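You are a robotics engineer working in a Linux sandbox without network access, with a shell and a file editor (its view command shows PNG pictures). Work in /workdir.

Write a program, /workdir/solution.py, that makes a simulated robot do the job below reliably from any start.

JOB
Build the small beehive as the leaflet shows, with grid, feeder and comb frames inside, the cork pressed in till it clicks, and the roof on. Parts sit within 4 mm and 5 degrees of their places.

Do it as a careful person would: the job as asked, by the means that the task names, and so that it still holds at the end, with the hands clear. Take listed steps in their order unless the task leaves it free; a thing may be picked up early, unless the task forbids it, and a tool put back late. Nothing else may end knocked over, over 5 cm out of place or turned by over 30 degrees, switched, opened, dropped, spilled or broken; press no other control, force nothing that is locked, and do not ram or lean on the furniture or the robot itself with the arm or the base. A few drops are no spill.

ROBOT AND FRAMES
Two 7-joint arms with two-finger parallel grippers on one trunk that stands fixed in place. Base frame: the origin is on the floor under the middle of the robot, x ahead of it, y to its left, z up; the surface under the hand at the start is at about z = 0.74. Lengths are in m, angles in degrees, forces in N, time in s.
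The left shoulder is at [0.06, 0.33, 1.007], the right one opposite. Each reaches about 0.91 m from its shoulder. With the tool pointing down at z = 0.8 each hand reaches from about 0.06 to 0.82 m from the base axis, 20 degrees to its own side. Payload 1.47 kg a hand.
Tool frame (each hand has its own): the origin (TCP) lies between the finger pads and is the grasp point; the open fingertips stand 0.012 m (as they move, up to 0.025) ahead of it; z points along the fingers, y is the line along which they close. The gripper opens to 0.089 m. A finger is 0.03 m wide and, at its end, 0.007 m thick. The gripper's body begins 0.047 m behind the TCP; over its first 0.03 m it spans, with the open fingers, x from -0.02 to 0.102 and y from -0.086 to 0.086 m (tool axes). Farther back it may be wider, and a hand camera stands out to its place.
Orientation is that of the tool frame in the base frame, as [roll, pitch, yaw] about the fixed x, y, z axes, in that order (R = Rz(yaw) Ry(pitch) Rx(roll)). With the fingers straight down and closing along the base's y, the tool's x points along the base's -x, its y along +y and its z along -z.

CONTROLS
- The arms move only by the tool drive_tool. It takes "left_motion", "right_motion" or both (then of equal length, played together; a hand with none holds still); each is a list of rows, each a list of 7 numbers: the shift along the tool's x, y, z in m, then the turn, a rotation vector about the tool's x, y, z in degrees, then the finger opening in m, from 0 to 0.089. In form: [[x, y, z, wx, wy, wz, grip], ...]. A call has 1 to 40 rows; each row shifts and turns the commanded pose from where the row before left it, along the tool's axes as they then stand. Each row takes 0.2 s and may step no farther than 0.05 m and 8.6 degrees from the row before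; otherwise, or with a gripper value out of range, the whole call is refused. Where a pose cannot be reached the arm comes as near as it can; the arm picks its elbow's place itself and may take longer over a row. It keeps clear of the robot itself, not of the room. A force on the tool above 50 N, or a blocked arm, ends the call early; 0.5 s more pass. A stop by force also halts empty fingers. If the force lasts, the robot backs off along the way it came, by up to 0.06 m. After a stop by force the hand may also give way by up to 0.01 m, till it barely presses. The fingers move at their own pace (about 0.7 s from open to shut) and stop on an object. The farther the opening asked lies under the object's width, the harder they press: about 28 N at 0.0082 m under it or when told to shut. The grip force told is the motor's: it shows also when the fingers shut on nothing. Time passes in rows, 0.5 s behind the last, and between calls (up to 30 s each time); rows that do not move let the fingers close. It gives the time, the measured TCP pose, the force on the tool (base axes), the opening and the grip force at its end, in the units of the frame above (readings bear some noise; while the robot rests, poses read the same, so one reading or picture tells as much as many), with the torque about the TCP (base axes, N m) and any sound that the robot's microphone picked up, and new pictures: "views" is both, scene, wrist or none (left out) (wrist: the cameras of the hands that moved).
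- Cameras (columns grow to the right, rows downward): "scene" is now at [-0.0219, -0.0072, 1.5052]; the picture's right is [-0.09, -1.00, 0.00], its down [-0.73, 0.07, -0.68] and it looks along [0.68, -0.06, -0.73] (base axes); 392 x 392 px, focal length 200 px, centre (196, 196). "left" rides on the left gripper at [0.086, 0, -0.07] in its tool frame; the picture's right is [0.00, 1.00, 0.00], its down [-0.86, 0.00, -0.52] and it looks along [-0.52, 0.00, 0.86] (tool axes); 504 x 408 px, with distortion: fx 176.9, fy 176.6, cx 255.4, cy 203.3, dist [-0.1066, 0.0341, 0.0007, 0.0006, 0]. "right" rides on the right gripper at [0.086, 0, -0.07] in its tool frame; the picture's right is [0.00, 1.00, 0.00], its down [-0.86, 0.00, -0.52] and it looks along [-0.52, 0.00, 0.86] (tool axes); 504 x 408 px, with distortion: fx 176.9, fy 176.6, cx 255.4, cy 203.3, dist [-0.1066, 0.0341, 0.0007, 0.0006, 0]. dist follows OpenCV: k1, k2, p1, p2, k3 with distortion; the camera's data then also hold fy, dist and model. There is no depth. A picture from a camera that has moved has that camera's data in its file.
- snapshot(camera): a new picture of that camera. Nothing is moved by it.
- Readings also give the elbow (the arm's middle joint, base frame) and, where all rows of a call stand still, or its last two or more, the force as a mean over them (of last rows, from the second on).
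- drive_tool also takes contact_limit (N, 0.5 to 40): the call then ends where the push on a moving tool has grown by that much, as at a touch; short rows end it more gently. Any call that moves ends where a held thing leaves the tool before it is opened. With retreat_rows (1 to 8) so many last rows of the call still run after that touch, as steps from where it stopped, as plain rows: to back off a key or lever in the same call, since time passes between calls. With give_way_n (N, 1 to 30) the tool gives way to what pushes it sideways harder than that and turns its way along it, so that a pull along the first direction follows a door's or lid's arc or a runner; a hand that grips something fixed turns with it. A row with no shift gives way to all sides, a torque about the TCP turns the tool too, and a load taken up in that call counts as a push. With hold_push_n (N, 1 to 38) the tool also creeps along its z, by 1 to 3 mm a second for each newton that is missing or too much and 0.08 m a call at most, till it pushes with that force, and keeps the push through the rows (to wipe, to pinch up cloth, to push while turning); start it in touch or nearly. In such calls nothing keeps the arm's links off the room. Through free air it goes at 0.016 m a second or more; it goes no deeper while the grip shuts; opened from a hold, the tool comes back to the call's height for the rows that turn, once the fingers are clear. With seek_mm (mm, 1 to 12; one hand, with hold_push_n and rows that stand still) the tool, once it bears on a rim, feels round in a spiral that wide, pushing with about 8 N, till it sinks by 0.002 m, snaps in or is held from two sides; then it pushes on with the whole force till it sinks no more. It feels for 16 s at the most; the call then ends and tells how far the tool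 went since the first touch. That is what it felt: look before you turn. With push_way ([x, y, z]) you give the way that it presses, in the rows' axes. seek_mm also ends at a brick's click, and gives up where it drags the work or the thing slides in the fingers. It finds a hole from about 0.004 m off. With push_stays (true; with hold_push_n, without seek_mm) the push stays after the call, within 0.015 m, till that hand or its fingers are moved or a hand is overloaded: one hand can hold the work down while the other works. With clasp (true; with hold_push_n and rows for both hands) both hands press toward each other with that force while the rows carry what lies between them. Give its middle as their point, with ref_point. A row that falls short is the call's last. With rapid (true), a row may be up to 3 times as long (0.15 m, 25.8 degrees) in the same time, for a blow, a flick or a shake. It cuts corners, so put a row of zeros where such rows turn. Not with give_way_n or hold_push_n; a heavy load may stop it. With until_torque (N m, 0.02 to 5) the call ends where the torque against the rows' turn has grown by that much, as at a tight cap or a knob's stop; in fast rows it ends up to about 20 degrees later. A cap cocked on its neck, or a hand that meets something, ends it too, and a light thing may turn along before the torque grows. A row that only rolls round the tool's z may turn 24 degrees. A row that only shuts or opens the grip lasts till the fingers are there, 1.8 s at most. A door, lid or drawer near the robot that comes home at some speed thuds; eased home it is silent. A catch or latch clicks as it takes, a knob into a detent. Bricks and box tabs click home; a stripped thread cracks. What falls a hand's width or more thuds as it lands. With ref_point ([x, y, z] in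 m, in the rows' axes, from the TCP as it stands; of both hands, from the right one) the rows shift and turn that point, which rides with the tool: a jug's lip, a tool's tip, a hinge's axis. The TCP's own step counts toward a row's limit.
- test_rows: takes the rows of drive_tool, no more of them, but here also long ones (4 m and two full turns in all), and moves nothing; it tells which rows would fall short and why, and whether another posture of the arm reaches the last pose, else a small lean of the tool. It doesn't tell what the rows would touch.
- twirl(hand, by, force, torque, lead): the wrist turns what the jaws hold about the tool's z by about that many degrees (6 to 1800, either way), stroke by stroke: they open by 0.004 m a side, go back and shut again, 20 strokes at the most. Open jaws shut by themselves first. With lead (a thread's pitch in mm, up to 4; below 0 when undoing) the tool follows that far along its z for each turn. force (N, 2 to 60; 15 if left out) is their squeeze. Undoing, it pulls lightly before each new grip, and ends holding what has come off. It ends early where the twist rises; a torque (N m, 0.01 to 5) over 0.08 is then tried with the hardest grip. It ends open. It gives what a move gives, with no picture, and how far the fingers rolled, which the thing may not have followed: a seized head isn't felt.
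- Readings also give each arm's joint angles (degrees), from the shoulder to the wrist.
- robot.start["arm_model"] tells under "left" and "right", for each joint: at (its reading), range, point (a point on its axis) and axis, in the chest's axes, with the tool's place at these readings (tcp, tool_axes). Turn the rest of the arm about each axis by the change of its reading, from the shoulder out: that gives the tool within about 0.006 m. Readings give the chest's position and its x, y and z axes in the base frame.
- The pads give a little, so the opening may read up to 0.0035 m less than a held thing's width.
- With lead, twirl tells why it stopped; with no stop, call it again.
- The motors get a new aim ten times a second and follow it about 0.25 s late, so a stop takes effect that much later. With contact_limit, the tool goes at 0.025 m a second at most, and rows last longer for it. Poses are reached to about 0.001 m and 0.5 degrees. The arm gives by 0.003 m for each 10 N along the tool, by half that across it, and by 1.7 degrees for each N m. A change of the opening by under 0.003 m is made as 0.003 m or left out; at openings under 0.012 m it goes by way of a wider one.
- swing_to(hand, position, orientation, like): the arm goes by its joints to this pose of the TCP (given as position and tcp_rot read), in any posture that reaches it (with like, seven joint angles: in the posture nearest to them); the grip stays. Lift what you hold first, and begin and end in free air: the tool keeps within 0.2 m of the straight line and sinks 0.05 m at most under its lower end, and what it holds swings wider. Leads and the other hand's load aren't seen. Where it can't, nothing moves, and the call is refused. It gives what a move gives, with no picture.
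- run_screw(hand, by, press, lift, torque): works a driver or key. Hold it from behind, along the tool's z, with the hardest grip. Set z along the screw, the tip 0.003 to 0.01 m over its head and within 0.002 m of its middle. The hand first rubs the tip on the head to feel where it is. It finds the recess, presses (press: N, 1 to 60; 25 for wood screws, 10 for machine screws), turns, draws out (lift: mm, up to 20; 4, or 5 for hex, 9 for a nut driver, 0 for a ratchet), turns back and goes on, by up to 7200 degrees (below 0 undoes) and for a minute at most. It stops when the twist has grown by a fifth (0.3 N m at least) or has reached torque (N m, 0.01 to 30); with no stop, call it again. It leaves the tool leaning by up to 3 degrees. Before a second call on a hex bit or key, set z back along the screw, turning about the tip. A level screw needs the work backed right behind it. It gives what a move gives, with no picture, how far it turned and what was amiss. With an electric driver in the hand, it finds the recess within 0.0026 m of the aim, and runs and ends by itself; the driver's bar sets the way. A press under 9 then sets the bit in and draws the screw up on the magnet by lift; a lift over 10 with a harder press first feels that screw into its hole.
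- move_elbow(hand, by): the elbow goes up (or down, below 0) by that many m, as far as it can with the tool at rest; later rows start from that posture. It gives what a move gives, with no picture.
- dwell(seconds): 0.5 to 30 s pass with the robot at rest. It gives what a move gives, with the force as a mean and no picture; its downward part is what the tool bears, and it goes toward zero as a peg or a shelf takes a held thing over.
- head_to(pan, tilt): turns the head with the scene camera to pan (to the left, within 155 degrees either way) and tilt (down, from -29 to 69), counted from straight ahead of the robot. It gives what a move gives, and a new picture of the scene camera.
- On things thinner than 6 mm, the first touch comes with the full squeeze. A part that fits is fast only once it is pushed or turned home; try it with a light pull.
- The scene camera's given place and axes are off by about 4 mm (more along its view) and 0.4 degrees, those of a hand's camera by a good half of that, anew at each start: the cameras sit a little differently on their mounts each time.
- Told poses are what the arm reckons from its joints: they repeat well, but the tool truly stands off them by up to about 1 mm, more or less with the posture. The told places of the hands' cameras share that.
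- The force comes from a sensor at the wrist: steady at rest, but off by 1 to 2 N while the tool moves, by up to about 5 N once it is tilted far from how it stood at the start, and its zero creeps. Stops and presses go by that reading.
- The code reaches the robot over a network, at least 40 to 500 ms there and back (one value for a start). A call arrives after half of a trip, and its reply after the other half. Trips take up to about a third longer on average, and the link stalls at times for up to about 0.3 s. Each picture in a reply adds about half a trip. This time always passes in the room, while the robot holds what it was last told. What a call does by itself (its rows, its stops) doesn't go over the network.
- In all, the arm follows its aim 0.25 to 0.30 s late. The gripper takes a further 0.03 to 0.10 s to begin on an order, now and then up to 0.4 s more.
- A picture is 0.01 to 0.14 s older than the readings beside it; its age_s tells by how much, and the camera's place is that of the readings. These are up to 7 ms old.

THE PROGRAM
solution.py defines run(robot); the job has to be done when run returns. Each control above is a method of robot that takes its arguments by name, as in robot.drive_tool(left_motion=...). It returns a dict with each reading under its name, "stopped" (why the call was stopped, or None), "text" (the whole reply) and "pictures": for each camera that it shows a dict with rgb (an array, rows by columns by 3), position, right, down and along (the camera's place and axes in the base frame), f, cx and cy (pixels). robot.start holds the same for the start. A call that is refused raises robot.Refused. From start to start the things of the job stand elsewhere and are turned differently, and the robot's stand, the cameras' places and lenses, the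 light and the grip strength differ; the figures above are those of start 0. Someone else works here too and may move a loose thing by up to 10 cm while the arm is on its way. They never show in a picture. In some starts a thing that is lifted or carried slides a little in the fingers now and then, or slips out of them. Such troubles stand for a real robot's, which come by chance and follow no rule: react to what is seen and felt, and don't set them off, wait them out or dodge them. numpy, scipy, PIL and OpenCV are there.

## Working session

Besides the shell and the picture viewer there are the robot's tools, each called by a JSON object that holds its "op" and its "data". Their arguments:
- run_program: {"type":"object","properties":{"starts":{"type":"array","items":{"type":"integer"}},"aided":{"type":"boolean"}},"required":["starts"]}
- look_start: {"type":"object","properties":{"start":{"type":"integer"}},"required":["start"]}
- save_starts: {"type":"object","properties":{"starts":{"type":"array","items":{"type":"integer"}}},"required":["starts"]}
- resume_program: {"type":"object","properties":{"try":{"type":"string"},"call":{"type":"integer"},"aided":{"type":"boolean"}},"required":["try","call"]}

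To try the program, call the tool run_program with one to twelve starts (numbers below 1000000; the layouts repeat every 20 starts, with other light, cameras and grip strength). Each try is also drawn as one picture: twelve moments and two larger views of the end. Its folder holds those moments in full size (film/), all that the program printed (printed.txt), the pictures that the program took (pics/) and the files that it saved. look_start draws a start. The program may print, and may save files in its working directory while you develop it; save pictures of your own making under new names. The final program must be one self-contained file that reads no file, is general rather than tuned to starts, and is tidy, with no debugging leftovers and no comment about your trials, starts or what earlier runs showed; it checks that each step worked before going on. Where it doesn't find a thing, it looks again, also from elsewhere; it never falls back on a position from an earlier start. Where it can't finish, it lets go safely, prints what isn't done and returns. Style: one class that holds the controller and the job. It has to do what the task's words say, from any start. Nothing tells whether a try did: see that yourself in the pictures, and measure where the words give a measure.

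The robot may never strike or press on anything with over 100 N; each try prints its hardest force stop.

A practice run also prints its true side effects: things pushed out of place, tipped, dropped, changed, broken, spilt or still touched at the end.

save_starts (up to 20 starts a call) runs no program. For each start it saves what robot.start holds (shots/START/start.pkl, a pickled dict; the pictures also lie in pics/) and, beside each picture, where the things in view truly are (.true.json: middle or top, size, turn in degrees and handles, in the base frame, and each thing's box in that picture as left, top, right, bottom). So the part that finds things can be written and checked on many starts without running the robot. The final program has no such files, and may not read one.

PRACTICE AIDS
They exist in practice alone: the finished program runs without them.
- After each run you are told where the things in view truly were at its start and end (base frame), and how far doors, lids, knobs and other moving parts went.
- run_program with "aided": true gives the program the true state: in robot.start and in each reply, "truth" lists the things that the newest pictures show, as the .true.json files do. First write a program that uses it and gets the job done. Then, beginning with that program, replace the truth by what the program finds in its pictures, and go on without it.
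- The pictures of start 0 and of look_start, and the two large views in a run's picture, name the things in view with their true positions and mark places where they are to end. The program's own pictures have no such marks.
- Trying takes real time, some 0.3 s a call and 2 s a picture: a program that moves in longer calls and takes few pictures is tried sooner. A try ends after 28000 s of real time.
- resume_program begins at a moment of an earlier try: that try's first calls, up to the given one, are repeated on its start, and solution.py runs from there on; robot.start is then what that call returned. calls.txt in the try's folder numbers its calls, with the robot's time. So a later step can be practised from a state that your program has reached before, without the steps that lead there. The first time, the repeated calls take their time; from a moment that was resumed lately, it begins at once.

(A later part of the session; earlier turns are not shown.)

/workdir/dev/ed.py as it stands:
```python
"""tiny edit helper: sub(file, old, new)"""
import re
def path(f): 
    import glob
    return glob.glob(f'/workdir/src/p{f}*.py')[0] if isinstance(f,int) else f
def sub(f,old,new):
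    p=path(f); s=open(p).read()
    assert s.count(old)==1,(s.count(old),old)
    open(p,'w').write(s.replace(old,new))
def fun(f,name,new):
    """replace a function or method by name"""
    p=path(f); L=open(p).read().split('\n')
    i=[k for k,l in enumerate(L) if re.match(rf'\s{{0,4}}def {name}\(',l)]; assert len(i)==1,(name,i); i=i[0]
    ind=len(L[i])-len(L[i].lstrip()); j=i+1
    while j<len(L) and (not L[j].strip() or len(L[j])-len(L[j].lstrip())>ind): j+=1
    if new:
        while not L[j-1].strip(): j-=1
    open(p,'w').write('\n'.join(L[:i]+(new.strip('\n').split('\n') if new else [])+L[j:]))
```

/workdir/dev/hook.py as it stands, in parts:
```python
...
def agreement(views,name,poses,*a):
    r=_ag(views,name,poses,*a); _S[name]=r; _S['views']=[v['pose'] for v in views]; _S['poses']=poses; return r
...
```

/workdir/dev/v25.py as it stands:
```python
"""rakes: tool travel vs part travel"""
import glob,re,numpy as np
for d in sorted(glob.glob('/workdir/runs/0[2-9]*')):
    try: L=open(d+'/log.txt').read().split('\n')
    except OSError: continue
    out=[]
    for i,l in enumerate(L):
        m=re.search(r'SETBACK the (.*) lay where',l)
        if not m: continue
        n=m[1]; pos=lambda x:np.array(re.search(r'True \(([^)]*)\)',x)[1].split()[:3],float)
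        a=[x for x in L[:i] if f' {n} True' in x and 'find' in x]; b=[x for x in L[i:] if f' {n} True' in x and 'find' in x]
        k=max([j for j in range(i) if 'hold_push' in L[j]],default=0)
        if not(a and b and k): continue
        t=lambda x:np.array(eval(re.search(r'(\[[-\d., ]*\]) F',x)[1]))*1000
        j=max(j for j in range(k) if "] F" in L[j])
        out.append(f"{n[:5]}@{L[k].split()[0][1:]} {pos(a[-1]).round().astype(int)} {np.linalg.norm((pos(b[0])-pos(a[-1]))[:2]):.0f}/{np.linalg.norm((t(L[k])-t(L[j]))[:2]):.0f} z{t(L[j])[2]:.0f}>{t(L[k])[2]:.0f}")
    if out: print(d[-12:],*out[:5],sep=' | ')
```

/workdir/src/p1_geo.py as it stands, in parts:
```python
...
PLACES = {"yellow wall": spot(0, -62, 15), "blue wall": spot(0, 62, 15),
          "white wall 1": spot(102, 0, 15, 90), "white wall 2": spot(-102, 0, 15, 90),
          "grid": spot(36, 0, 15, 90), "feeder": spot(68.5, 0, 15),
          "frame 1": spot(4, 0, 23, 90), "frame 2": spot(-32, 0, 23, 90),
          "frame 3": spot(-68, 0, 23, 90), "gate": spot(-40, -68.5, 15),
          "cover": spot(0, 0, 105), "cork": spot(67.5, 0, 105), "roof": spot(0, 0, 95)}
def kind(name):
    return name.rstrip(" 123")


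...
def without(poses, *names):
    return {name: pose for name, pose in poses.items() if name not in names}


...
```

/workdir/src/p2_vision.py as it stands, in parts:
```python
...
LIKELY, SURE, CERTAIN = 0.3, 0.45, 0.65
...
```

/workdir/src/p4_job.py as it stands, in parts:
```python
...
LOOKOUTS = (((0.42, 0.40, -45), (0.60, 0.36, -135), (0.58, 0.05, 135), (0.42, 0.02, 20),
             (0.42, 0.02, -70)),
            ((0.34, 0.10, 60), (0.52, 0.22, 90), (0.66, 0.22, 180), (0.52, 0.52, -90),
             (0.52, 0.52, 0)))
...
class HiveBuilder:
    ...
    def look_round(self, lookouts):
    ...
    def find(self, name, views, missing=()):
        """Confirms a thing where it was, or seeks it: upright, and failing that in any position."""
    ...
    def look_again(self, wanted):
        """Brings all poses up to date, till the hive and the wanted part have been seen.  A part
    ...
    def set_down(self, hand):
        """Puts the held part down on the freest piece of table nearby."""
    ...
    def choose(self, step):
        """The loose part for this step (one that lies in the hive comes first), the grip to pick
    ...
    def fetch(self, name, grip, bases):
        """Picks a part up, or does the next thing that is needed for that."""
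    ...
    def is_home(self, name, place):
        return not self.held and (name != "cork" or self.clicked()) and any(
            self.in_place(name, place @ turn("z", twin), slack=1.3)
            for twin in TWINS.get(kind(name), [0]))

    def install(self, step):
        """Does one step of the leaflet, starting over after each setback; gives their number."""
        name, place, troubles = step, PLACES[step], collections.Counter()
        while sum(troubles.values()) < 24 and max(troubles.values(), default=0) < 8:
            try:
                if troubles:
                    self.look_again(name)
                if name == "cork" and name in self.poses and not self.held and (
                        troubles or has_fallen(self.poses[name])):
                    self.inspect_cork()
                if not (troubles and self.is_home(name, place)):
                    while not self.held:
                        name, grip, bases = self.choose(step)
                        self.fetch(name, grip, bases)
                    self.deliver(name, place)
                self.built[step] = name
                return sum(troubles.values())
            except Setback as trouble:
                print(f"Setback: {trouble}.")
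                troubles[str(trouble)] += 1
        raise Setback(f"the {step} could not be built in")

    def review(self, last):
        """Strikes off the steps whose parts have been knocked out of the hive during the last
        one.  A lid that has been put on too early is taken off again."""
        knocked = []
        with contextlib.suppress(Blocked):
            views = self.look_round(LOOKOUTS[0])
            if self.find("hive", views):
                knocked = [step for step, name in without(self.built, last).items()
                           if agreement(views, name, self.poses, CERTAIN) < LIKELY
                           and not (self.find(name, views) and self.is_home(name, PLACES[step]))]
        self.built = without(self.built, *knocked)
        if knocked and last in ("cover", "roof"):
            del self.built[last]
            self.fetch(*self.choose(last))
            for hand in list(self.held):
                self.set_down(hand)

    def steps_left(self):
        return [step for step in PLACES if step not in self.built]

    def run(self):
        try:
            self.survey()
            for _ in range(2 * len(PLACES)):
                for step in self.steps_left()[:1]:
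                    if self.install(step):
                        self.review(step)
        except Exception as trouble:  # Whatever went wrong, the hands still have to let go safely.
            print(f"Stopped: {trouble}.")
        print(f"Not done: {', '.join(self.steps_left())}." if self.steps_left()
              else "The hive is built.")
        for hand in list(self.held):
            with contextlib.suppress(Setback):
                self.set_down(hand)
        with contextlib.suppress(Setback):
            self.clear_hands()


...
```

```bash
cd /workdir
cd dev; export OMP_NUM_THREADS=1 OPENBLAS_NUM_THREADS=1 PYTHONPATH=.:$PYTHONPATH
python3 - <<'E'
from ed import *
sub(4,'''        if knocked and last in ("cover", "roof"):
            del self.built[last]
            self.fetch(*self.choose(last))
            for hand in list(self.held):
                self.set_down(hand)
''','''            if knocked and last in ("cover", "roof"):
                del self.built[last]
                self.fetch(*self.choose(last))
''')
sub(4,'''        knocked = []
        with contextlib.suppress(Blocked):
            views = self.look_round(LOOKOUTS[0])
            if self.find("hive", views):
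                knocked = [step for step, name in without(self.built, last).items()
                           if agreement(views, name, self.poses, CERTAIN) < LIKELY
                           and not (self.find(name, views) and self.is_home(name, PLACES[step]))]
        self.built = without(self.built, *knocked)
''','''        views = self.look_round(LOOKOUTS[0])
        if self.find("hive", views):
            knocked = [step for step, name in without(self.built, last).items()
                       if agreement(views, name, self.poses, CERTAIN) < LIKELY
                       and not (self.find(name, views) and self.is_home(name, PLACES[step]))]
            self.built = without(self.built, *knocked)
''')
sub(4,'''                    if self.install(step):
                        self.review(step)
''','''                    if self.install(step):
                        with contextlib.suppress(Setback):
                            self.review(step)
''')
sub(4,'''            try:
                if troubles:
                    self.look_again(name)
''','''            try:
                for hand in list(self.held):
                    if kind(self.held[hand][0]) != kind(step):
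                        self.set_down(hand)
                if troubles:
                    self.look_again(name)
''')
E
python3 v25.py | grep 057; grep -h "leant" ../runs/057*/log.txt | head -3; grep -E "REVIEW|SABOT" ../runs/057_start{563,565,572,577}/log.txt | cut -d/ -f3- | cut -c1-110 | grep -E "SABOT|REVIEW (cover|roof)"
for r in 561 572; do grep -E 'inspect' ../runs/057_start$r/log.txt | cut -c1-110 | head -7; done; grep -E "find m[0-9]+ (roof|hive|leaflet)" ../runs/057_start572/log.txt | tail -4
awk '/STEP gate/{f=1} /STEP cover/{f=0} f' ../runs/057_start563/log.txt | grep -E 'find m[0-9]+ gate|plan gate|SETBACK|took|drive . 1  ' | awk '/drive/{last=$0;next} /missed/{print last} 1' | sed -E 's/ [0-9]+s\] +/] /; s/ M \[[^]]*\]//' | cut -c1-190 | head -34
```

```text
057_start572 | cork@765 [546 -29 754] 8/32 z769>768 | cork@820 [538 -30 752] 6/35 z769>769 | cork@876 [532 -27 752] 1/37 z768>768 | cork@940 [533 -28 756] 4/35 z769>769 | cork@995 [530 -26 754] 4/36 z769>769
057_start574 | grid@303 [ 502 -167  743] 96/96 z771>771
057_start563/log.txt:[772 1544s] SABOTAGE roof 0.7663977398899331
057_start563/log.txt:[901 1809s] REVIEW roof left ['gate', 'roof']
057_start565/log.txt:[431 866s] SABOTAGE cover 0.8074535813763576
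057_start565/log.txt:[561 1140s] REVIEW cover left ['gate', 'cover', 'cork', 'roof']
057_start572/log.txt:[492 1034s] SABOTAGE cover 1.8182828597159912
057_start572/log.txt:[617 1310s] REVIEW cover left ['gate', 'cover', 'cork', 'roof']
057_start577/log.txt:[367 777s] SABOTAGE cover 0.8240853245808993
057_start577/log.txt:[497 1067s] REVIEW cover left ['gate', 'cover', 'cork', 'roof']
057_start577/log.txt:[655 1394s] REVIEW cover left ['cork', 'roof']
[631 1267s]  inspect m71 5 (565.6 86.4 750.1 46.4 -49.8 -88.7) axis [-0.87  0.1   0.49] 0.60
[682 1402s]  inspect m73 5 (562.6 88.1 749.4 68.6 70.4 70.4) axis [1.   0.03 0.  ] 0.62
[733 1538s]  inspect m75 5 (559.8 91.4 746.9 58.3 56.2 78.9) axis [0.96 0.01 0.29] 0.67
[784 1669s]  inspect m77 5 (562.3 87.5 745.6 66.4 -73.5 -73.5) axis [-0.99  0.1   0.  ] 0.54
[835 1805s]  inspect m79 5 (569.5 85.4 745.7 180.0 0.0 0.0) axis [ 0. -0. -1.] 0.65
[886 1939s]  inspect m81 5 (567.6 86.9 744.1 44.9 -47.9 -87.6) axis [-0.85  0.08  0.52] 0.71
[937 2076s]  inspect m83 5 (565.3 88.1 741.3 42.0 -47.1 -79.6) axis [-0.84  0.03  0.54] 0.88
[758 1624s]  inspect m89 3 (545.9 -29.4 752.9 180.0 -0.0 -0.0) axis [-0. -0. -1.] 0.76
[813 1783s]  inspect m91 3 (535.2 -27.7 752.1 180.0 0.3 0.0) axis [ 0. -0. -1.] 0.71
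[868 1946s]  inspect m93 3 (528.8 -25.8 752.1 180.0 -0.2 -0.0) axis [-0. -0. -1.] 0.61
[931 2131s]  inspect m95 5 (534.4 -26.0 752.4 180.0 0.1 0.0) axis [ 0. -0. -1.] 0.77
[988 2307s]  inspect m97 3 (530.5 -26.2 753.3 180.0 0.7 0.0) axis [ 0. -0. -1.] 0.65
[1043 2471s]  inspect m99 3 (523.3 -24.7 752.5 180.0 0.3 0.0) axis [ 0. -0. -1.] 0.62
[1028 2423s]  find m98 hive True (604.6 -124.4 809.0 -0.3 -0.1 164.1) 0.84
[1028 2423s]  find m98 leaflet True (894.6 -72.8 875.4 -24.1 23.0 -85.6) 0.94
[1028 2423s]  find m98 roof True (680.3 -460.7 774.5 0.0 0.0 171.0) 0.77
[1127 2675s]  find m107 hive True (605.7 -124.9 809.0 -0.3 -0.1 163.7) 0.84
[310] plan gate 6.1 left w44 lean0 (0.0 20.3 57.7 74.8 74.8 -65.6) right w18 lean0 (-0.0 -24.6 76.8 -123.4 -123.4 -8.1)
[322] took gate w 0.0439 force 28.6
[324] plan gate 5.5 left w44 lean0 (0.0 20.3 57.7 74.8 74.8 -65.6) right w18 lean0 (-0.0 -24.6 76.8 -123.4 -123.4 -8.1)
[325] SETBACK the gate has left the fingers
[358] find m49 gate True (597.7 177.6 766.1 79.4 63.3 61.2) 0.93
[358] plan gate 5.9 left w44 lean0 (0.0 18.4 33.0 69.3 -69.3 69.3) right w18 lean0 (-0.0 -24.6 76.8 -123.4 -123.4 -8.1)
[367] took gate w 0.0439 force 27.7
[369] plan gate 5.5 left w44 lean0 (0.0 18.4 33.0 69.3 -69.3 69.3) right w18 lean0 (-0.0 -24.6 76.8 -123.4 -123.4 -8.1)
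[382] . drive r 1  [0.4792, 0.1377, 1.0535] F [0.0, 0.3, -0.7] w 0.0
[382] SETBACK the fingers have missed the gate
[402] plan gate 5.5 left w44 lean0 (-0.8 21.1 35.0 72.7 -70.0 70.4) right w18 lean0 (-0.0 -24.6 76.8 -123.4 -123.4 -8.1)
[415] . drive r 1  [0.478, 0.1389, 1.0518] F [-0.2, 0.0, -0.7] w 0.0
[415] SETBACK the fingers have missed the gate
[435] plan gate 5.5 left w44 lean0 (-0.8 21.1 34.7 72.8 -69.8 70.3) right w18 lean0 (-0.0 -24.6 76.8 -123.4 -123.4 -8.1)
[448] . drive r 1  [0.478, 0.1385, 1.0526] F [-0.3, 0.0, -1.1] w 0.0
[448] SETBACK the fingers have missed the gate
[468] plan gate 5.5 left w44 lean0 (-0.8 21.2 34.7 72.9 -69.9 70.2) right w18 lean0 (-0.0 -24.6 76.8 -123.4 -123.4 -8.1)
[473] SETBACK the gate has to be picked up anew
[505] find m61 gate True (758.0 305.4 745.8 5.2 97.7 148.3) 0.92
[505] plan gate 6.2 left w44 lean0 (0.0 17.0 40.1 85.5 85.5 -57.1) right w18 lean0 (-0.0 -24.6 76.8 -123.4 -123.4 -8.1)
[514] took gate w 0.0439 force 28.1
[516] plan gate 5.5 left w44 lean0 (0.0 17.0 40.1 85.5 85.5 -57.1) right w18 lean0 (-0.0 -24.6 76.8 -123.4 -123.4 -8.1)
[529] took gate w 0.018 force 28.2
[533] plan gate 0.5 right w18 lean0 (-0.0 -24.6 76.8 -123.4 -123.4 -8.1)
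[901] plan gate 4.9 left w18 lean0 (-0.0 -36.1 71.1 -100.8 100.8 41.8)
[914] took gate w 0.018 force 28.3
[916] plan gate 2.3 left w18 lean0 (-0.0 -36.1 71.1 -100.8 100.8 41.8)
[949] took roof w 0.0201 force 27.6
```

```bash
cd /workdir && ls && ls dev | head -100 && wc -l src/*.py solution.py && cat dev/build.sh
```

```text
dev
pics
runs
shots
solution.py
src
start0
view
acc.py
b1.py
b2.py
ba.py
ba2.py
ba3.py
base.py
big.py
build.sh
c1.py
c2.py
c3.py
cases.txt
ck.py
ck2.py
ck3.py
col1.py
col2.py
col3.py
cols.pkl
cols2.pkl
cols3.pkl
cr.py
dims.py
e1.py
e2.py
e3.py
e4.py
e5.py
e6.py
e7.py
e8.py
ed.py
exp.sh
final_v1.py
final_v2.py
final_v3.py
final_v4.py
final_v5.py
fs.py
hook.py
lay.py
lg.sh
m1.py
m2.pkl
m2.py
m2v.py
m3.pkl
m3.py
m4.py
m5.py
mc.py
mem.py
mv.py
pv.py
q1.py
q10.py
q2.py
q3.py
q4.py
q5.py
q5b.py
q6.py
q7.py
q8.py
q9.py
rk.py
rk2.py
sb.py
slips.py
sm.sh
src_bak1
src_bak10
src_bak11
src_bak12
src_bak13
src_bak14
src_bak15
src_bak16
src_bak17
src_bak2
src_bak3
src_bak4
src_bak5
src_bak6
src_bak7
src_bak8
src_bak9
st.py
stress.py
stress.sh
sv.py
t1.py
t10.py
t2.py
t3.py
t4.py
t5.py
t6.py
t7.py
   326 src/p1_geo.py
   506 src/p2_vision.py
   561 src/p3_plan.py
   666 src/p4_job.py
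  2192 solution.py
  4251 total
#!/bin/bash
# build.sh dev [statefile] | final
cd /workdir
python3 - "$@" <<'P'
import sys,glob
s='\n\n'.join(open(f).read() for f in sorted(glob.glob('src/p*.py')))
if sys.argv[1]=='dev':
    s+=open('dev/hook.py').read()
    if len(sys.argv)>2: s+='\nRESUME=%r\n'%open(sys.argv[2],'rb').read()
compile(s,'solution.py','exec')
open('solution.py','w').write(s); print(len(s.split('\n')),'lines')
P
```

```bash
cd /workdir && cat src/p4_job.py
```

```text
# ------------------------------------------------------------------------------------------ job

# Places (x, y, yaw) from which the left hand looks over the table; the right one mirrors them.
LOOKOUTS = (((0.42, 0.40, -45), (0.60, 0.36, -135), (0.58, 0.05, 135), (0.42, 0.02, 20),
             (0.42, 0.02, -70)),
            ((0.34, 0.10, 60), (0.52, 0.22, 90), (0.66, 0.22, 180), (0.52, 0.52, -90),
             (0.52, 0.52, 0)))
# The parts, already built in, that guide a part to its place.
GUIDES = {"grid": ["yellow wall", "blue wall"], "frame": ["yellow wall", "blue wall"],
          "gate": ["yellow wall"], "cork": ["cover"]}
# Shifts (mm, along and across the part) for one try after another at going in.
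FEELERS = ((0, 0), (0, 0), (0, 0.9), (0, -0.9), (1.2, 0), (-1.2, 0), (1, 1.5), (-1, -1.5),
           (-1, 1.5), (1, -1.5))
# Roll (degrees), push and sinking (mm) of a hand that straddles a flat plate.
STRADDLE_WAY = ((8, 3, 0), (4, 4, 0), (0, 5, 0), (-3, 6, 0), (-6, 8, 2), (-8, 10, 4), (-4, 10, 6),
                (0, 10, 6), (0, 10, 0))


class Setback(Exception):
    """A step has not worked; the part is looked for anew and the step is done again."""


class Blocked(Setback):
    """An arm has not got to where it was sent."""


class HiveBuilder:
    def __init__(self, robot):
        self.robot = robot
        self.reading = robot.start
        self.opening = dict.fromkeys(HANDS, WIDE_OPEN)
        self.mounts = {camera: np.eye(4) for camera in (*HANDS, "scene")}
        self.gains = {}
        self.table = None
        self.poses = {}
        self.held = {}
        self.built = {}
        self.drawn = set()
        self.shunned = []
        self.hand_overs = 0
        self.sounds = ""

    # ---- moving

    def tool(self, hand):
        return (shift(*self.reading[f"{hand}_position"])
                @ turn("xyz", self.reading[f"{hand}_tcp_rot"]))

    def width(self, hand):
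        return self.reading[f"{hand}_grip_width"]

    def call(self, control, **arguments):
        try:
            reply = getattr(self.robot, control)(**arguments)
        except self.robot.Refused as refusal:
            raise Blocked(f"{control} was refused: {refusal}") from refusal
        self.reading = {**self.reading, **reply}
        self.sounds += str(reply.get("heard", ""))
        for hand, (name, in_hand, width) in list(self.held.items()):
            if self.width(hand) < width / 2 or (
                    "left the tool" in (reply["stopped"] or "") and len(self.held) == 1):
                del self.held[hand]
                raise Setback(f"the {name} has left the fingers")
            self.locate(name, self.tool(hand) @ in_hand)

    def rows(self, hand, poses):
        steps = [inverse(first) @ second for first, second in zip([self.tool(hand), *poses], poses)]
        return [np.r_[step[:3, 3], Rotation.from_matrix(step[:3, :3]).as_rotvec(degrees=True),
                      self.opening[hand]].round(6).tolist() for step in steps]

    def drive(self, hand, poses, step=0.045, **options):
        """Takes the tool through the poses; tells whether it got to the last one."""
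        way = [pose for start, end in zip([self.tool(hand), *poses], poses)
               for pose in between(start, end, step)]
        for first in range(0, len(way), 40):
            leg = way[first:first + 40]
            self.call("drive_tool", **{f"{hand}_motion": self.rows(hand, leg)}, **options)
            if self.reading["stopped"] or distance(self.tool(hand), leg[-1]) > 0.006:
                return False
        return True

    def move(self, hand, *poses, step=0.02, **options):
        if not self.drive(hand, poses, step, **options):
            raise Blocked(f"the {hand} hand was held up")

    def set_fingers(self, hand, opening):
        self.opening[hand] = float(np.clip(opening, 0, WIDE_OPEN))
        self.drive(hand, [self.tool(hand)])

    def cruise(self, hand):
        """The height at which a hand and what it holds pass over the hive, however they turn."""
        if hand not in self.held:
            return CRUISE
        name, in_hand, _ = self.held[hand]
        return max(CRUISE, TABLE + 0.15 + length(apply(in_hand, model(name)["corners"])).max())

    def rise(self, hand, height=None):
        """Up to a height, where an empty hand opens to clear its camera's view."""
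        height = height or self.cruise(hand)
        if self.tool(hand)[2, 3] < height - 0.02:
            self.move(hand, *climb(hand, self.tool(hand), height=height)[1:], step=0.045)
        if hand not in self.held and self.opening[hand] < WIDE_OPEN:
            self.set_fingers(hand, WIDE_OPEN)

    def parking(self, hand, roll):
        """A tool pose at the hand's own side (over the table if laden), its wrist near `roll`."""
        x, y, yaw = (0.52, 0.46, 196) if hand in self.held else (0.3, 0.52, 218)
        return pointing_down(x, y * SIDE[hand], self.cruise(hand),
                             (yaw + np.clip(roll, -140, 140)) * SIDE[hand])

    def swing(self, hand, goal):
        for pose in stages(hand, self.tool(hand), self.reading[f"{hand}_joint angles"], goal, 150):
            angles = Rotation.from_matrix(pose[:3, :3]).as_euler("xyz", degrees=True)
            self.call("swing_to", hand=hand, position=pose[:3, 3].tolist(),
                      orientation=angles.tolist(),
                      like=np.clip(posture(hand, pose)["joints"], -174, 174).tolist())
            if distance(self.tool(hand), pose) > 0.01:
                raise Blocked(f"the {hand} arm was held up")

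    def travel(self, hand, goal):
        """Up, across at cruising height (if need be by way of the side), and down."""
        way = climb(hand, goal, height=self.cruise(hand))[::-1]
        self.rise(hand)
        try:
            self.swing(hand, way[0])
        except Blocked:
            self.withdraw(hand)
            self.swing(hand, self.parking(hand, posture(hand, way[0])["joints"][6]))
            self.swing(hand, way[0])
        if distance(way[0], goal) > MM:
            self.move(hand, *way[1:], step=0.045)

    def ferry(self, hand, *stops):
        """Carries the held part to the last of the stops, low if the way is free."""
        way = low_route(hand, *self.held[hand][:2], [self.tool(hand), *stops], self.poses)
        if way is None or not self.drive(hand, way):
            self.travel(hand, stops[-1])
            return
        drift = posture(hand, way[-1])["joints"] - self.reading[f"{hand}_joint angles"]
        if np.abs(drift).max() > 12:
            self.swing(hand, way[-1])
        self.drive(hand, stops[-1:], 0.02, contact_limit=6)

    def withdraw(self, hand):
        goal = self.parking(hand, self.reading[f"{hand}_joint angles"][6])
        self.rise(hand)
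        if distance(self.tool(hand), goal) > 0.02:
            self.swing(hand, goal)

    def park(self, hand):
        """Takes a hand out to its side; if the other arm is in its way, that one goes first."""
        try:
            self.withdraw(hand)
        except Blocked:
            with contextlib.suppress(Blocked):
                self.withdraw(OTHER[hand])
            self.drive(hand, [self.tool(hand) @ shift(z=-0.03)], 0.01)
            self.withdraw(hand)

    def clear_hands(self):
        for hand in HANDS:
            if hand not in self.held and not self.opening[hand]:
                self.set_fingers(hand, self.width(hand) + 0.008)
        for hand in sorted(HANDS, key=lambda side: (side in self.held, -self.tool(side)[2, 3])):
            self.park(hand)

    # ---- looking

    def view(self, camera):
        """The newest picture of a camera, corrected for its colour cast and its mount."""
        hands = [(self.tool(hand), hand_boxes(self.width(hand))[:-2 if hand == camera else None])
                 for hand in HANDS]
        view = make_view(camera, self.reading["pictures"][camera], hands, self.gains.get(camera, 1))
        return {**view, "pose": view["pose"] @ self.mounts[camera]}

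    def look(self, *cameras):
        views = []
        for camera in cameras:
            self.call("snapshot", camera=camera)
            views.append(self.view(camera))
        return views

    def look_round(self, lookouts):
        self.clear_hands()
        self.call("head_to", pan=0, tilt=52)
        views = self.look("scene")
        for hand in HANDS:
            for x, y, yaw in () if hand in self.held else lookouts:
                with contextlib.suppress(Blocked):
                    self.swing(hand, pointing_down(x, y * SIDE[hand], 1.0, yaw * SIDE[hand]))
                    views += self.look(hand)
            self.park(hand)
        return views

    def watch(self, hand, name, seat):
        """Brings a free hand's camera to bear on the part in the other hand, leaving that hand
        its way to the seat.  Gives the camera that watches."""
        other = OTHER[hand]
        way = climb(other, seat @ inverse(self.held[other][1]))
        goals = viewpoints(hand, name, self.poses, seat, self.tool(other), self.width(other))
        for goal in goals[:20:5]:
            with contextlib.suppress(Blocked):
                self.travel(hand, goal)
                self.call("test_rows", **{f"{other}_motion": self.rows(other, way)})
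                if "other arm" not in self.reading["text"]:
                    return hand
        self.park(hand)
        return "scene"

    def riders(self, name):
        """The parts that stand in the hive or in the rack."""
        if name == "rack" and name in self.poses:
            return [part for part, slot in SLOTS.items() if part in self.poses
                    and distance(self.poses[part], self.poses[name] @ spot(*slot, 15)) < 0.012]
        return list(self.built.values()) if name == "hive" else []

    def locate(self, name, pose):
        """Notes a thing's new pose; what stands in it has moved along."""
        self.poses.update({rider: pose @ inverse(self.poses[name]) @ self.poses[rider]
                           for rider in self.riders(name)})
        self.poses[name] = pose

    def freedom(self, name):
        """The things that move as one with this one, and how far off they may be."""
        pose = self.poses[name]
        for hand, (part, _, width) in self.held.items():
            if part == name:
                twist, rock = 2 * (name in ("cover", "gate")), 3 * (width > 0.04)
                return [name], pads(self.tool(hand), width), spread(
                    (1.5, 0, 5), (rock + twist / 4, 0.8 if name == "cork" else 4, rock / 2 + twist))
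        if pose[2, 2] > 0.99999:
            return [name, *self.riders(name)], pose, spread((4, 4, 0), (0, 0, 2.5))
        return [name], shift(*middle(name, pose)), spread((4, 4, 0.7), (1.5, 1.5, 5))

    def measure(self, levels, views, **loose):
        """Refines the poses of things, and tells whether the views bear each out to its level."""
        groups = [loose.get(name) or self.freedom(name) for name in levels]
        slack = [([number], None, spread(1.5, 0.2) if number else spread(0.6, 0.15))
                 for number in range(len(views))]
        play = [([name], self.poses[name], spread((0.7, 0.3, 0), (0.1, 0, 0.1)))
                for name in ("yellow wall", "blue wall", "cover") if name in groups[0][0][1:]]
        poses = self.poses
        for name, group in zip(levels, groups):
            views, poses = refit(views, poses, name, [group, *slack * (group is groups[0])])
        views, poses, _ = fit_edges(views, poses, groups + slack + play, (3, 2, 1.5))
        if any(agreement(views, name, poses, LIKELY) < level for name, level in levels.items()):
            return False
        self.poses = poses
        for hand, (name, _, width) in self.held.items():
            self.held[hand] = name, inverse(self.tool(hand)) @ poses[name], width
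        return True

    def find(self, name, views, missing=()):
        """Confirms a thing where it was, or seeks it: upright, and failing that in any position."""
        former, riders = self.poses.get(name), self.riders(name)
        if (former is not None and self.measure({name: CERTAIN}, views)
                and agreement(views, name, self.poses) > CERTAIN):
            return True
        known = without(self.poses, *riders, *missing)
        score, pose = 0.0, former
        if former is not None:
            score = agreement(views, name, self.poses) * support(name, known)
        for upright in (False,) if name == "gate" or name in SLOTS else (True, False):
            if score < CERTAIN and (upright or name in PLACES):
                found = search(views, name, known, upright)
                if found[0] > score + (0.12 if score > SURE and not upright else 0):
                    score, pose = found
        if score > SURE:
            self.locate(name, right_way_up(name, pose, former))
        return score > SURE

    def calibrate(self, views):
        """Finds how the cameras truly sit, from how things stand in many views."""
        loose = [([number for number, view in enumerate(views) if view["camera"] == camera], None,
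                  spread(3, 0.4)) for camera in self.mounts]
        loose += [([number], None, spread(0.3, 0.03)) for number in range(len(views))]
        loose += [self.freedom(name) for name in self.poses if name not in ("leaflet", "gate")]
        views[:], self.poses, moves = fit_edges(views, self.poses, loose, (8, 6, 4, 3, 2, 2))
        self.mounts = {camera: mount @ move
                       for (camera, mount), move in zip(self.mounts.items(), moves)}

    def survey(self):
        """Finds all things from scratch, calibrating the cameras on the way."""
        self.gains = {camera: white_balance(self.view(camera)) for camera in self.mounts}
        for lookouts in LOOKOUTS:
            views, self.poses = self.look_round(lookouts), {}
            if self.find("hive", views):
                self.calibrate(views)
            if self.find("panels", views):
                rack = self.poses["rack"] = self.poses.pop("panels")
                self.poses.update({name: rack @ spot(x, y, 15) for name, (x, y) in SLOTS.items()})
            for name in ("leaflet", "roof", "cover", "feeder", "cork", "gate"):
                self.find(name, views)
            self.calibrate(views)
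            self.table = table_places(views, [evidence(view, {}) for view in views], 0.02)
            if {"hive", "rack", "leaflet"} <= set(self.poses):
                break
        if not {"hive", "rack"} <= set(self.poses):
            raise Setback("the hive floor or the rack is not to be seen")

    def look_again(self, wanted):
        """Brings all poses up to date, till the hive and the wanted part have been seen.  A part
        that is not seen keeps its pose, unless the wanted one now lies there."""
        held = [name for name, _, _ in self.held.values()]
        names = [name for name in ("hive", "rack", "leaflet", *PLACES)
                 if name not in (*self.riders("hive"), *held)]
< truncated lines 307-371 >
...e far edge."""
        self.move(hand, shift(z=0.02) @ rolled(goal, side, 8, -5))
        self.drive(hand, [rolled(goal, side, 8, -5)], 0.003, contact_limit=8)
        self.drive(hand, [shift(z=-sink * MM) @ rolled(goal, side, angle, push)
                          for angle, push, sink in STRADDLE_WAY], 0.0015)

    def let_go(self, hand, back):
        """Opens the fingers a little, or rolls them off a wide plate, and draws them back."""
        _, in_hand, width = self.held.pop(hand)
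        self.set_fingers(hand, self.width(hand) + 0.008)
        if width > STRADDLE:
            self.drive(hand, [rolled(self.tool(hand), -np.sign(in_hand[1, 2]), 12, push)
                              for push in (0, -4)], 0.002)
        self.move(hand, shift(*back) @ self.tool(hand), step=0.008)

    def draw_nearer(self, name):
        """Slides the hive floor or the rack a little toward the robot by one of its posts."""
        grip = post_grip(name, self.poses)
        if grip is None:
            raise Setback(f"the {name} is out of reach")
        self.park(OTHER[grip.hand])
        self.take(name, grip)
        self.drawn.add(name)
        with contextlib.suppress(Blocked):
            self.drive(grip.hand, [DRAW @ self.tool(grip.hand)], 0.003)
        self.let_go(grip.hand, 0.05 * UP)

    def rake(self, name):
        """Drags a fallen part into the open, with the fingertips pressed on it or behind it."""
        plan = plan_rake(name, self.poses, self.table, self.shunned)
        if plan is None:
            raise Setback(f"there is no way to fetch the {name}")
        hand, tool, drag = plan
        self.shunned.append(tool)
        self.park(OTHER[hand])
        self.travel(hand, perch(hand, shift(z=0.04) @ tool, self.poses))
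        self.set_fingers(hand, RAKE)
        self.move(hand, tool, contact_limit=6)
        self.drive(hand, [shift(z=-0.02) @ tool], 0.002, contact_limit=5)
        self.drive(hand, [drag @ self.tool(hand)], 0.004, hold_push_n=8,
                   push_way=(-tool[2, :3]).tolist())
        self.drive(hand, [shift(z=0.06) @ self.tool(hand)], 0.01)
        self.poses[name] = drag @ self.poses[name]

    def pick_up(self, name, grip):
        self.park(OTHER[grip.hand])
        self.shunned.append(self.poses[name] @ grip.pose)
        self.take(name, grip)
        self.move(grip.hand, shift(z=0.015) @ self.tool(grip.hand), contact_limit=15)
        self.shunned.pop()
        self.hand_overs = 0
        self.rise(grip.hand, carrying_height(name, self.tool(grip.hand), inverse(grip.pose)))

    def hand_over(self, name, giver, taker):
        """Passes a part on, away from the hive and the table's edge."""
        poses, costs = meetings(giver, taker, MEETING_PLACES)
        costs -= 30 * elbow_room(MEETING_PLACES, self.table,
                                 without(self.poses, "rack", *PLACES))[:, None]
        self.ferry(giver.hand, poses.reshape(-1, 4, 4)[costs.argmin()] @ giver.pose)
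        self.take(name, taker)
        self.let_go(giver.hand, -0.11 * self.tool(giver.hand)[:3, 2])
        self.park(giver.hand)

    def seat(self, name, place):
        """Where a part has to go, given how the parts that guide it truly stand."""
        hive = self.poses["hive"]
        points = [apply(inverse(hive) @ self.poses[guide], np.array([place[0, 3], 0, 0.04]))
                  - apply(PLACES[guide], np.array([place[0, 3], 0, 0.04]))
                  for guide in GUIDES.get(kind(name), [])] or [np.zeros(3)]
        skew = np.degrees((points[0][0] - points[-1][0]) / 0.124)
        return hive @ shift(*np.mean(points, axis=0)[:2]) @ place @ turn("z", skew)

    def sight(self, name, cameras, level, felt_home=False):
        """Measures the hive and the held part.  A touch at the very height of the part's seat
        outweighs a doubtful view of it in the dark of the hive."""
        views = self.look(*cameras)
        if not any(self.measure({"hive": SURE, **levels}, views)
                   for levels in ([{name: CERTAIN}, {}] if felt_home else [{name: level}])):
            raise Setback(f"the {name} or the hive is not where it should be")

    def lower(self, hand, name, seat, push):
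        """Lets a part down till it bears with `push` newtons, slowly at each opening."""
        height = (self.poses[name][2, 3] - seat[2, 3]) / MM
        way = []
        while height > -12:
            nearest = min(abs(height - mark) for mark in [0, *ENTRIES[kind(name)]])
            height -= np.clip(nearest - 2, 1, 5)
            way.append(above(name, seat, height * MM) @ inverse(self.held[hand][1]))
        self.drive(hand, way, contact_limit=push)

    def carry(self, hand, pose):
        """Brings the held part to a pose nearby, unless it touches something first."""
        self.drive(hand, [pose @ inverse(self.held[hand][1])], 0.005, contact_limit=5)

    def in_place(self, name, place, slack=1.0):
        off = inverse(self.seat(name, place)) @ self.poses[name]
        aside = length(middle(name, off)[:2] - model(name)["middle"][:2])
        if name == "cork":
            return self.clicked() or max(aside, off[2, 3]) < 3.6 * MM * slack
        return (aside < 3 * MM * slack and off[2, 3] < 2.5 * MM * slack
                and angle_between(np.eye(4), off) < 2.5 * slack)

    def clicked(self):
        return "snap" in self.sounds or "click" in self.sounds

    def press_cork(self, hand, seat):
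        """Presses on the cork with the shut fingers till it clicks."""
        tools = np.array([pointing_down(*apply(seat, 0.026 * UP), yaw) for yaw in range(0, 360, 15)]
                         ) @ shift(z=-fingertip(0))
        tools = np.vstack([tools @ shift(z=0.025) @ turn("y", lean) @ shift(z=-0.025)
                           for lean in (0, 10, -10)])
        tool = tools[np.argmin(strain(hand, tools) + tilt(tools) / 3
                               + [angle_between(self.tool(hand), tool) / 90 for tool in tools])]
        self.move(hand, shift(z=0.02) @ tool)
        self.set_fingers(hand, 0)
        self.move(hand, shift(z=0.003) @ tool)
        self.drive(hand, [shift(z=-0.028) @ tool], 0.85 * MM, contact_limit=40)
        self.drive(hand, [shift(z=0.04) @ tool], 0.01)
        self.set_fingers(hand, 0.04)
        if not self.clicked():
            raise Setback("the cork has not clicked")

    def put_in(self, name, hand, place):
        def ends():
            seat = self.seat(name, place)
            return np.array([seat, hover(name, seat)]) @ inverse(self.held[hand][1])

        stops = [within_reach(hand, shift(z=0.012) @ ends()[1])]
        if name == "gate":
            stops.insert(0, round_the_corner(self.poses, stops[0], ends()[1] @ self.held[hand][1]))
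        self.ferry(hand, *stops)
        cameras = [hand, self.watch(OTHER[hand], name, self.seat(name, place))]
        self.sight(name, cameras, SURE)
        self.sounds = ""
        height = entry = ENTRIES[kind(name)][0] * MM
        push = 6 if "wall" in name else 4
        for along, across in FEELERS:
            if strain(hand, ends(), margin=2 * MM).max() == np.inf:
                raise Setback(f"the {name} has shifted too far in the fingers")
            seat = self.seat(name, place) @ spot(along, across, 0)
            self.carry(hand, above(name, seat, height + 7 * MM))
            self.carry(hand, above(name, seat, height + 4 * MM))
            self.lower(hand, name, seat, push)
            felt_home = self.in_place(name, place) and (seat - self.poses[name])[2, 3] < 3 * MM
            self.sight(name, cameras, LIKELY, felt_home)
            if self.in_place(name, place, slack=2 if felt_home else 1):
                break
            foot = model(name)["corners"] * [1, 1, 0]
            height = min(apply(inverse(seat) @ self.poses[name], foot)[:, 2].max(), entry)
            if height < entry - 3 * MM:
                push = min(push + 3, 13)
            self.move(hand, shift(z=0.005) @ self.tool(hand))
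        else:
            raise Setback(f"the {name} does not go in")
        self.let_go(hand, 0.05 * UP)
        seat = self.poses[name] = self.seat(name, place)
        if name == "cork" and not self.clicked():
            self.press_cork(hand, seat)
        seen = self.measure({"hive": SURE, name: LIKELY}, self.look(*cameras),
                            **{name: ([name], seat, spread(1, (0.2, 0.7, 0.5)))})
        self.park(OTHER[hand])
        if not seen or not self.in_place(name, place, slack=1.5):
            raise Setback(f"the {name} has not stayed in its place")

    def set_down(self, hand):
        """Puts the held part down on the freest piece of table nearby."""
        self.park(OTHER[hand])
        name, tool = self.held[hand][0], self.tool(hand)
        others = without(self.poses, name)
        foot = np.append(middle(name, self.poses[name])[:2],
                         apply(self.poses[name], model(name)["corners"])[:, 2].min() - 0.02)
        tools = np.array([shift(*place - foot) @ tool for place in self.table])
        room = np.minimum(clearance(tools, hand_boxes(WIDE_OPEN), opaque(others)) + 0.08,
                          elbow_room(self.table, self.table, others))
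        self.travel(hand, tools[np.argmin(strain(hand, tools) - 50 * np.minimum(room, 0.15)
                                          + length(self.table - foot))])
        self.carry(hand, shift(z=-0.045) @ self.poses[name])
        self.let_go(hand, 0.05 * UP)

    # ---- the job

    def choose(self, step):
        """The loose part for this step (one that lies in the hive comes first), the grip to pick
        it up with if there is any, and which of hive floor and rack have to be drawn nearer."""
        names = [name for name in without(self.poses, *self.riders("hive"))
                 if kind(name) == kind(step)]
        if not names:
            raise Setback(f"the {step} has not been seen")
        hive = self.poses["hive"], bounds(model("hive")["cores"])
        names = [name for name in names
                 if gap(self.poses[name], model(name)["cores"], *hive)[0] < 2 * MM] or names
        names.sort(key=lambda name: not has_fallen(self.poses[name]))
        least, best = np.inf, (names[0], None, ())
        for bases in ((), ("hive",), ("rack",), ("rack", "hive")):
            effort = len(bases) * (20 if has_fallen(self.poses[names[0]]) else 6)
            if least < effort or self.drawn.intersection(bases):
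                continue
            moved = {name: DRAW @ pose for base in bases for name, pose in self.poses.items()
                     if name == base or stands_on(name, base, self.poses)}
            for name in names:
                plan = plan_move(name, {**self.poses, **moved}, PLACES[step], shunned=self.shunned)
                if plan.cost + effort < least:
                    least, best = plan.cost + effort, (name, plan.grips[0], bases)
        return best

    def fetch(self, name, grip, bases):
        """Picks a part up, or does the next thing that is needed for that."""
        if bases:
            self.draw_nearer(bases[0])
            self.look_again(name)
        elif grip:
            self.pick_up(name, grip)
        else:
            self.rake(name)
            raise Setback(f"the {name} lay where it could not be gripped")

    def deliver(self, name, place):
        """Hands the held part over as often as it takes, and puts it in."""
        while True:
            (hand, (_, in_hand, width)), = self.held.items()
            plan = plan_move(name, self.poses, place, Grip(hand, inverse(in_hand), width, 0))
            if len(plan.grips) == 1:
                return self.put_in(name, hand, plan.place)
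            if not plan.grips or self.hand_overs >= 3:
                self.set_down(hand)
                raise Setback(f"the {name} has to be picked up anew")
            self.hand_overs += 1
            self.hand_over(name, *plan.grips)

    def is_home(self, name, place):
        return not self.held and (name != "cork" or self.clicked()) and any(
            self.in_place(name, place @ turn("z", twin), slack=1.3)
            for twin in TWINS.get(kind(name), [0]))

    def install(self, step):
        """Does one step of the leaflet, starting over after each setback; gives their number."""
        name, place, troubles = step, PLACES[step], collections.Counter()
        while sum(troubles.values()) < 24 and max(troubles.values(), default=0) < 8:
            try:
                for hand in list(self.held):
                    if kind(self.held[hand][0]) != kind(step):
                        self.set_down(hand)
                if troubles:
                    self.look_again(name)
                if name == "cork" and name in self.poses and not self.held and (
                        troubles or has_fallen(self.poses[name])):
                    self.inspect_cork()
                if not (troubles and self.is_home(name, place)):
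                    while not self.held:
                        name, grip, bases = self.choose(step)
                        self.fetch(name, grip, bases)
                    self.deliver(name, place)
                self.built[step] = name
                return sum(troubles.values())
            except Setback as trouble:
                print(f"Setback: {trouble}.")
                troubles[str(trouble)] += 1
        raise Setback(f"the {step} could not be built in")

    def review(self, last):
        """Strikes off the steps whose parts have been knocked out of the hive during the last
        one.  A lid that has been put on too early is taken off again."""
        views = self.look_round(LOOKOUTS[0])
        if self.find("hive", views):
            knocked = [step for step, name in without(self.built, last).items()
                       if agreement(views, name, self.poses, CERTAIN) < LIKELY
                       and not (self.find(name, views) and self.is_home(name, PLACES[step]))]
            self.built = without(self.built, *knocked)
            if knocked and last in ("cover", "roof"):
                del self.built[last]
                self.fetch(*self.choose(last))

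    def steps_left(self):
        return [step for step in PLACES if step not in self.built]

    def run(self):
        try:
            self.survey()
            for _ in range(2 * len(PLACES)):
                for step in self.steps_left()[:1]:
                    if self.install(step):
                        with contextlib.suppress(Setback):
                            self.review(step)
        except Exception as trouble:  # Whatever went wrong, the hands still have to let go safely.
            print(f"Stopped: {trouble}.")
        print(f"Not done: {', '.join(self.steps_left())}." if self.steps_left()
              else "The hive is built.")
        for hand in list(self.held):
            with contextlib.suppress(Setback):
                self.set_down(hand)
        with contextlib.suppress(Setback):
            self.clear_hands()


def run(robot):
    HiveBuilder(robot).run()
```

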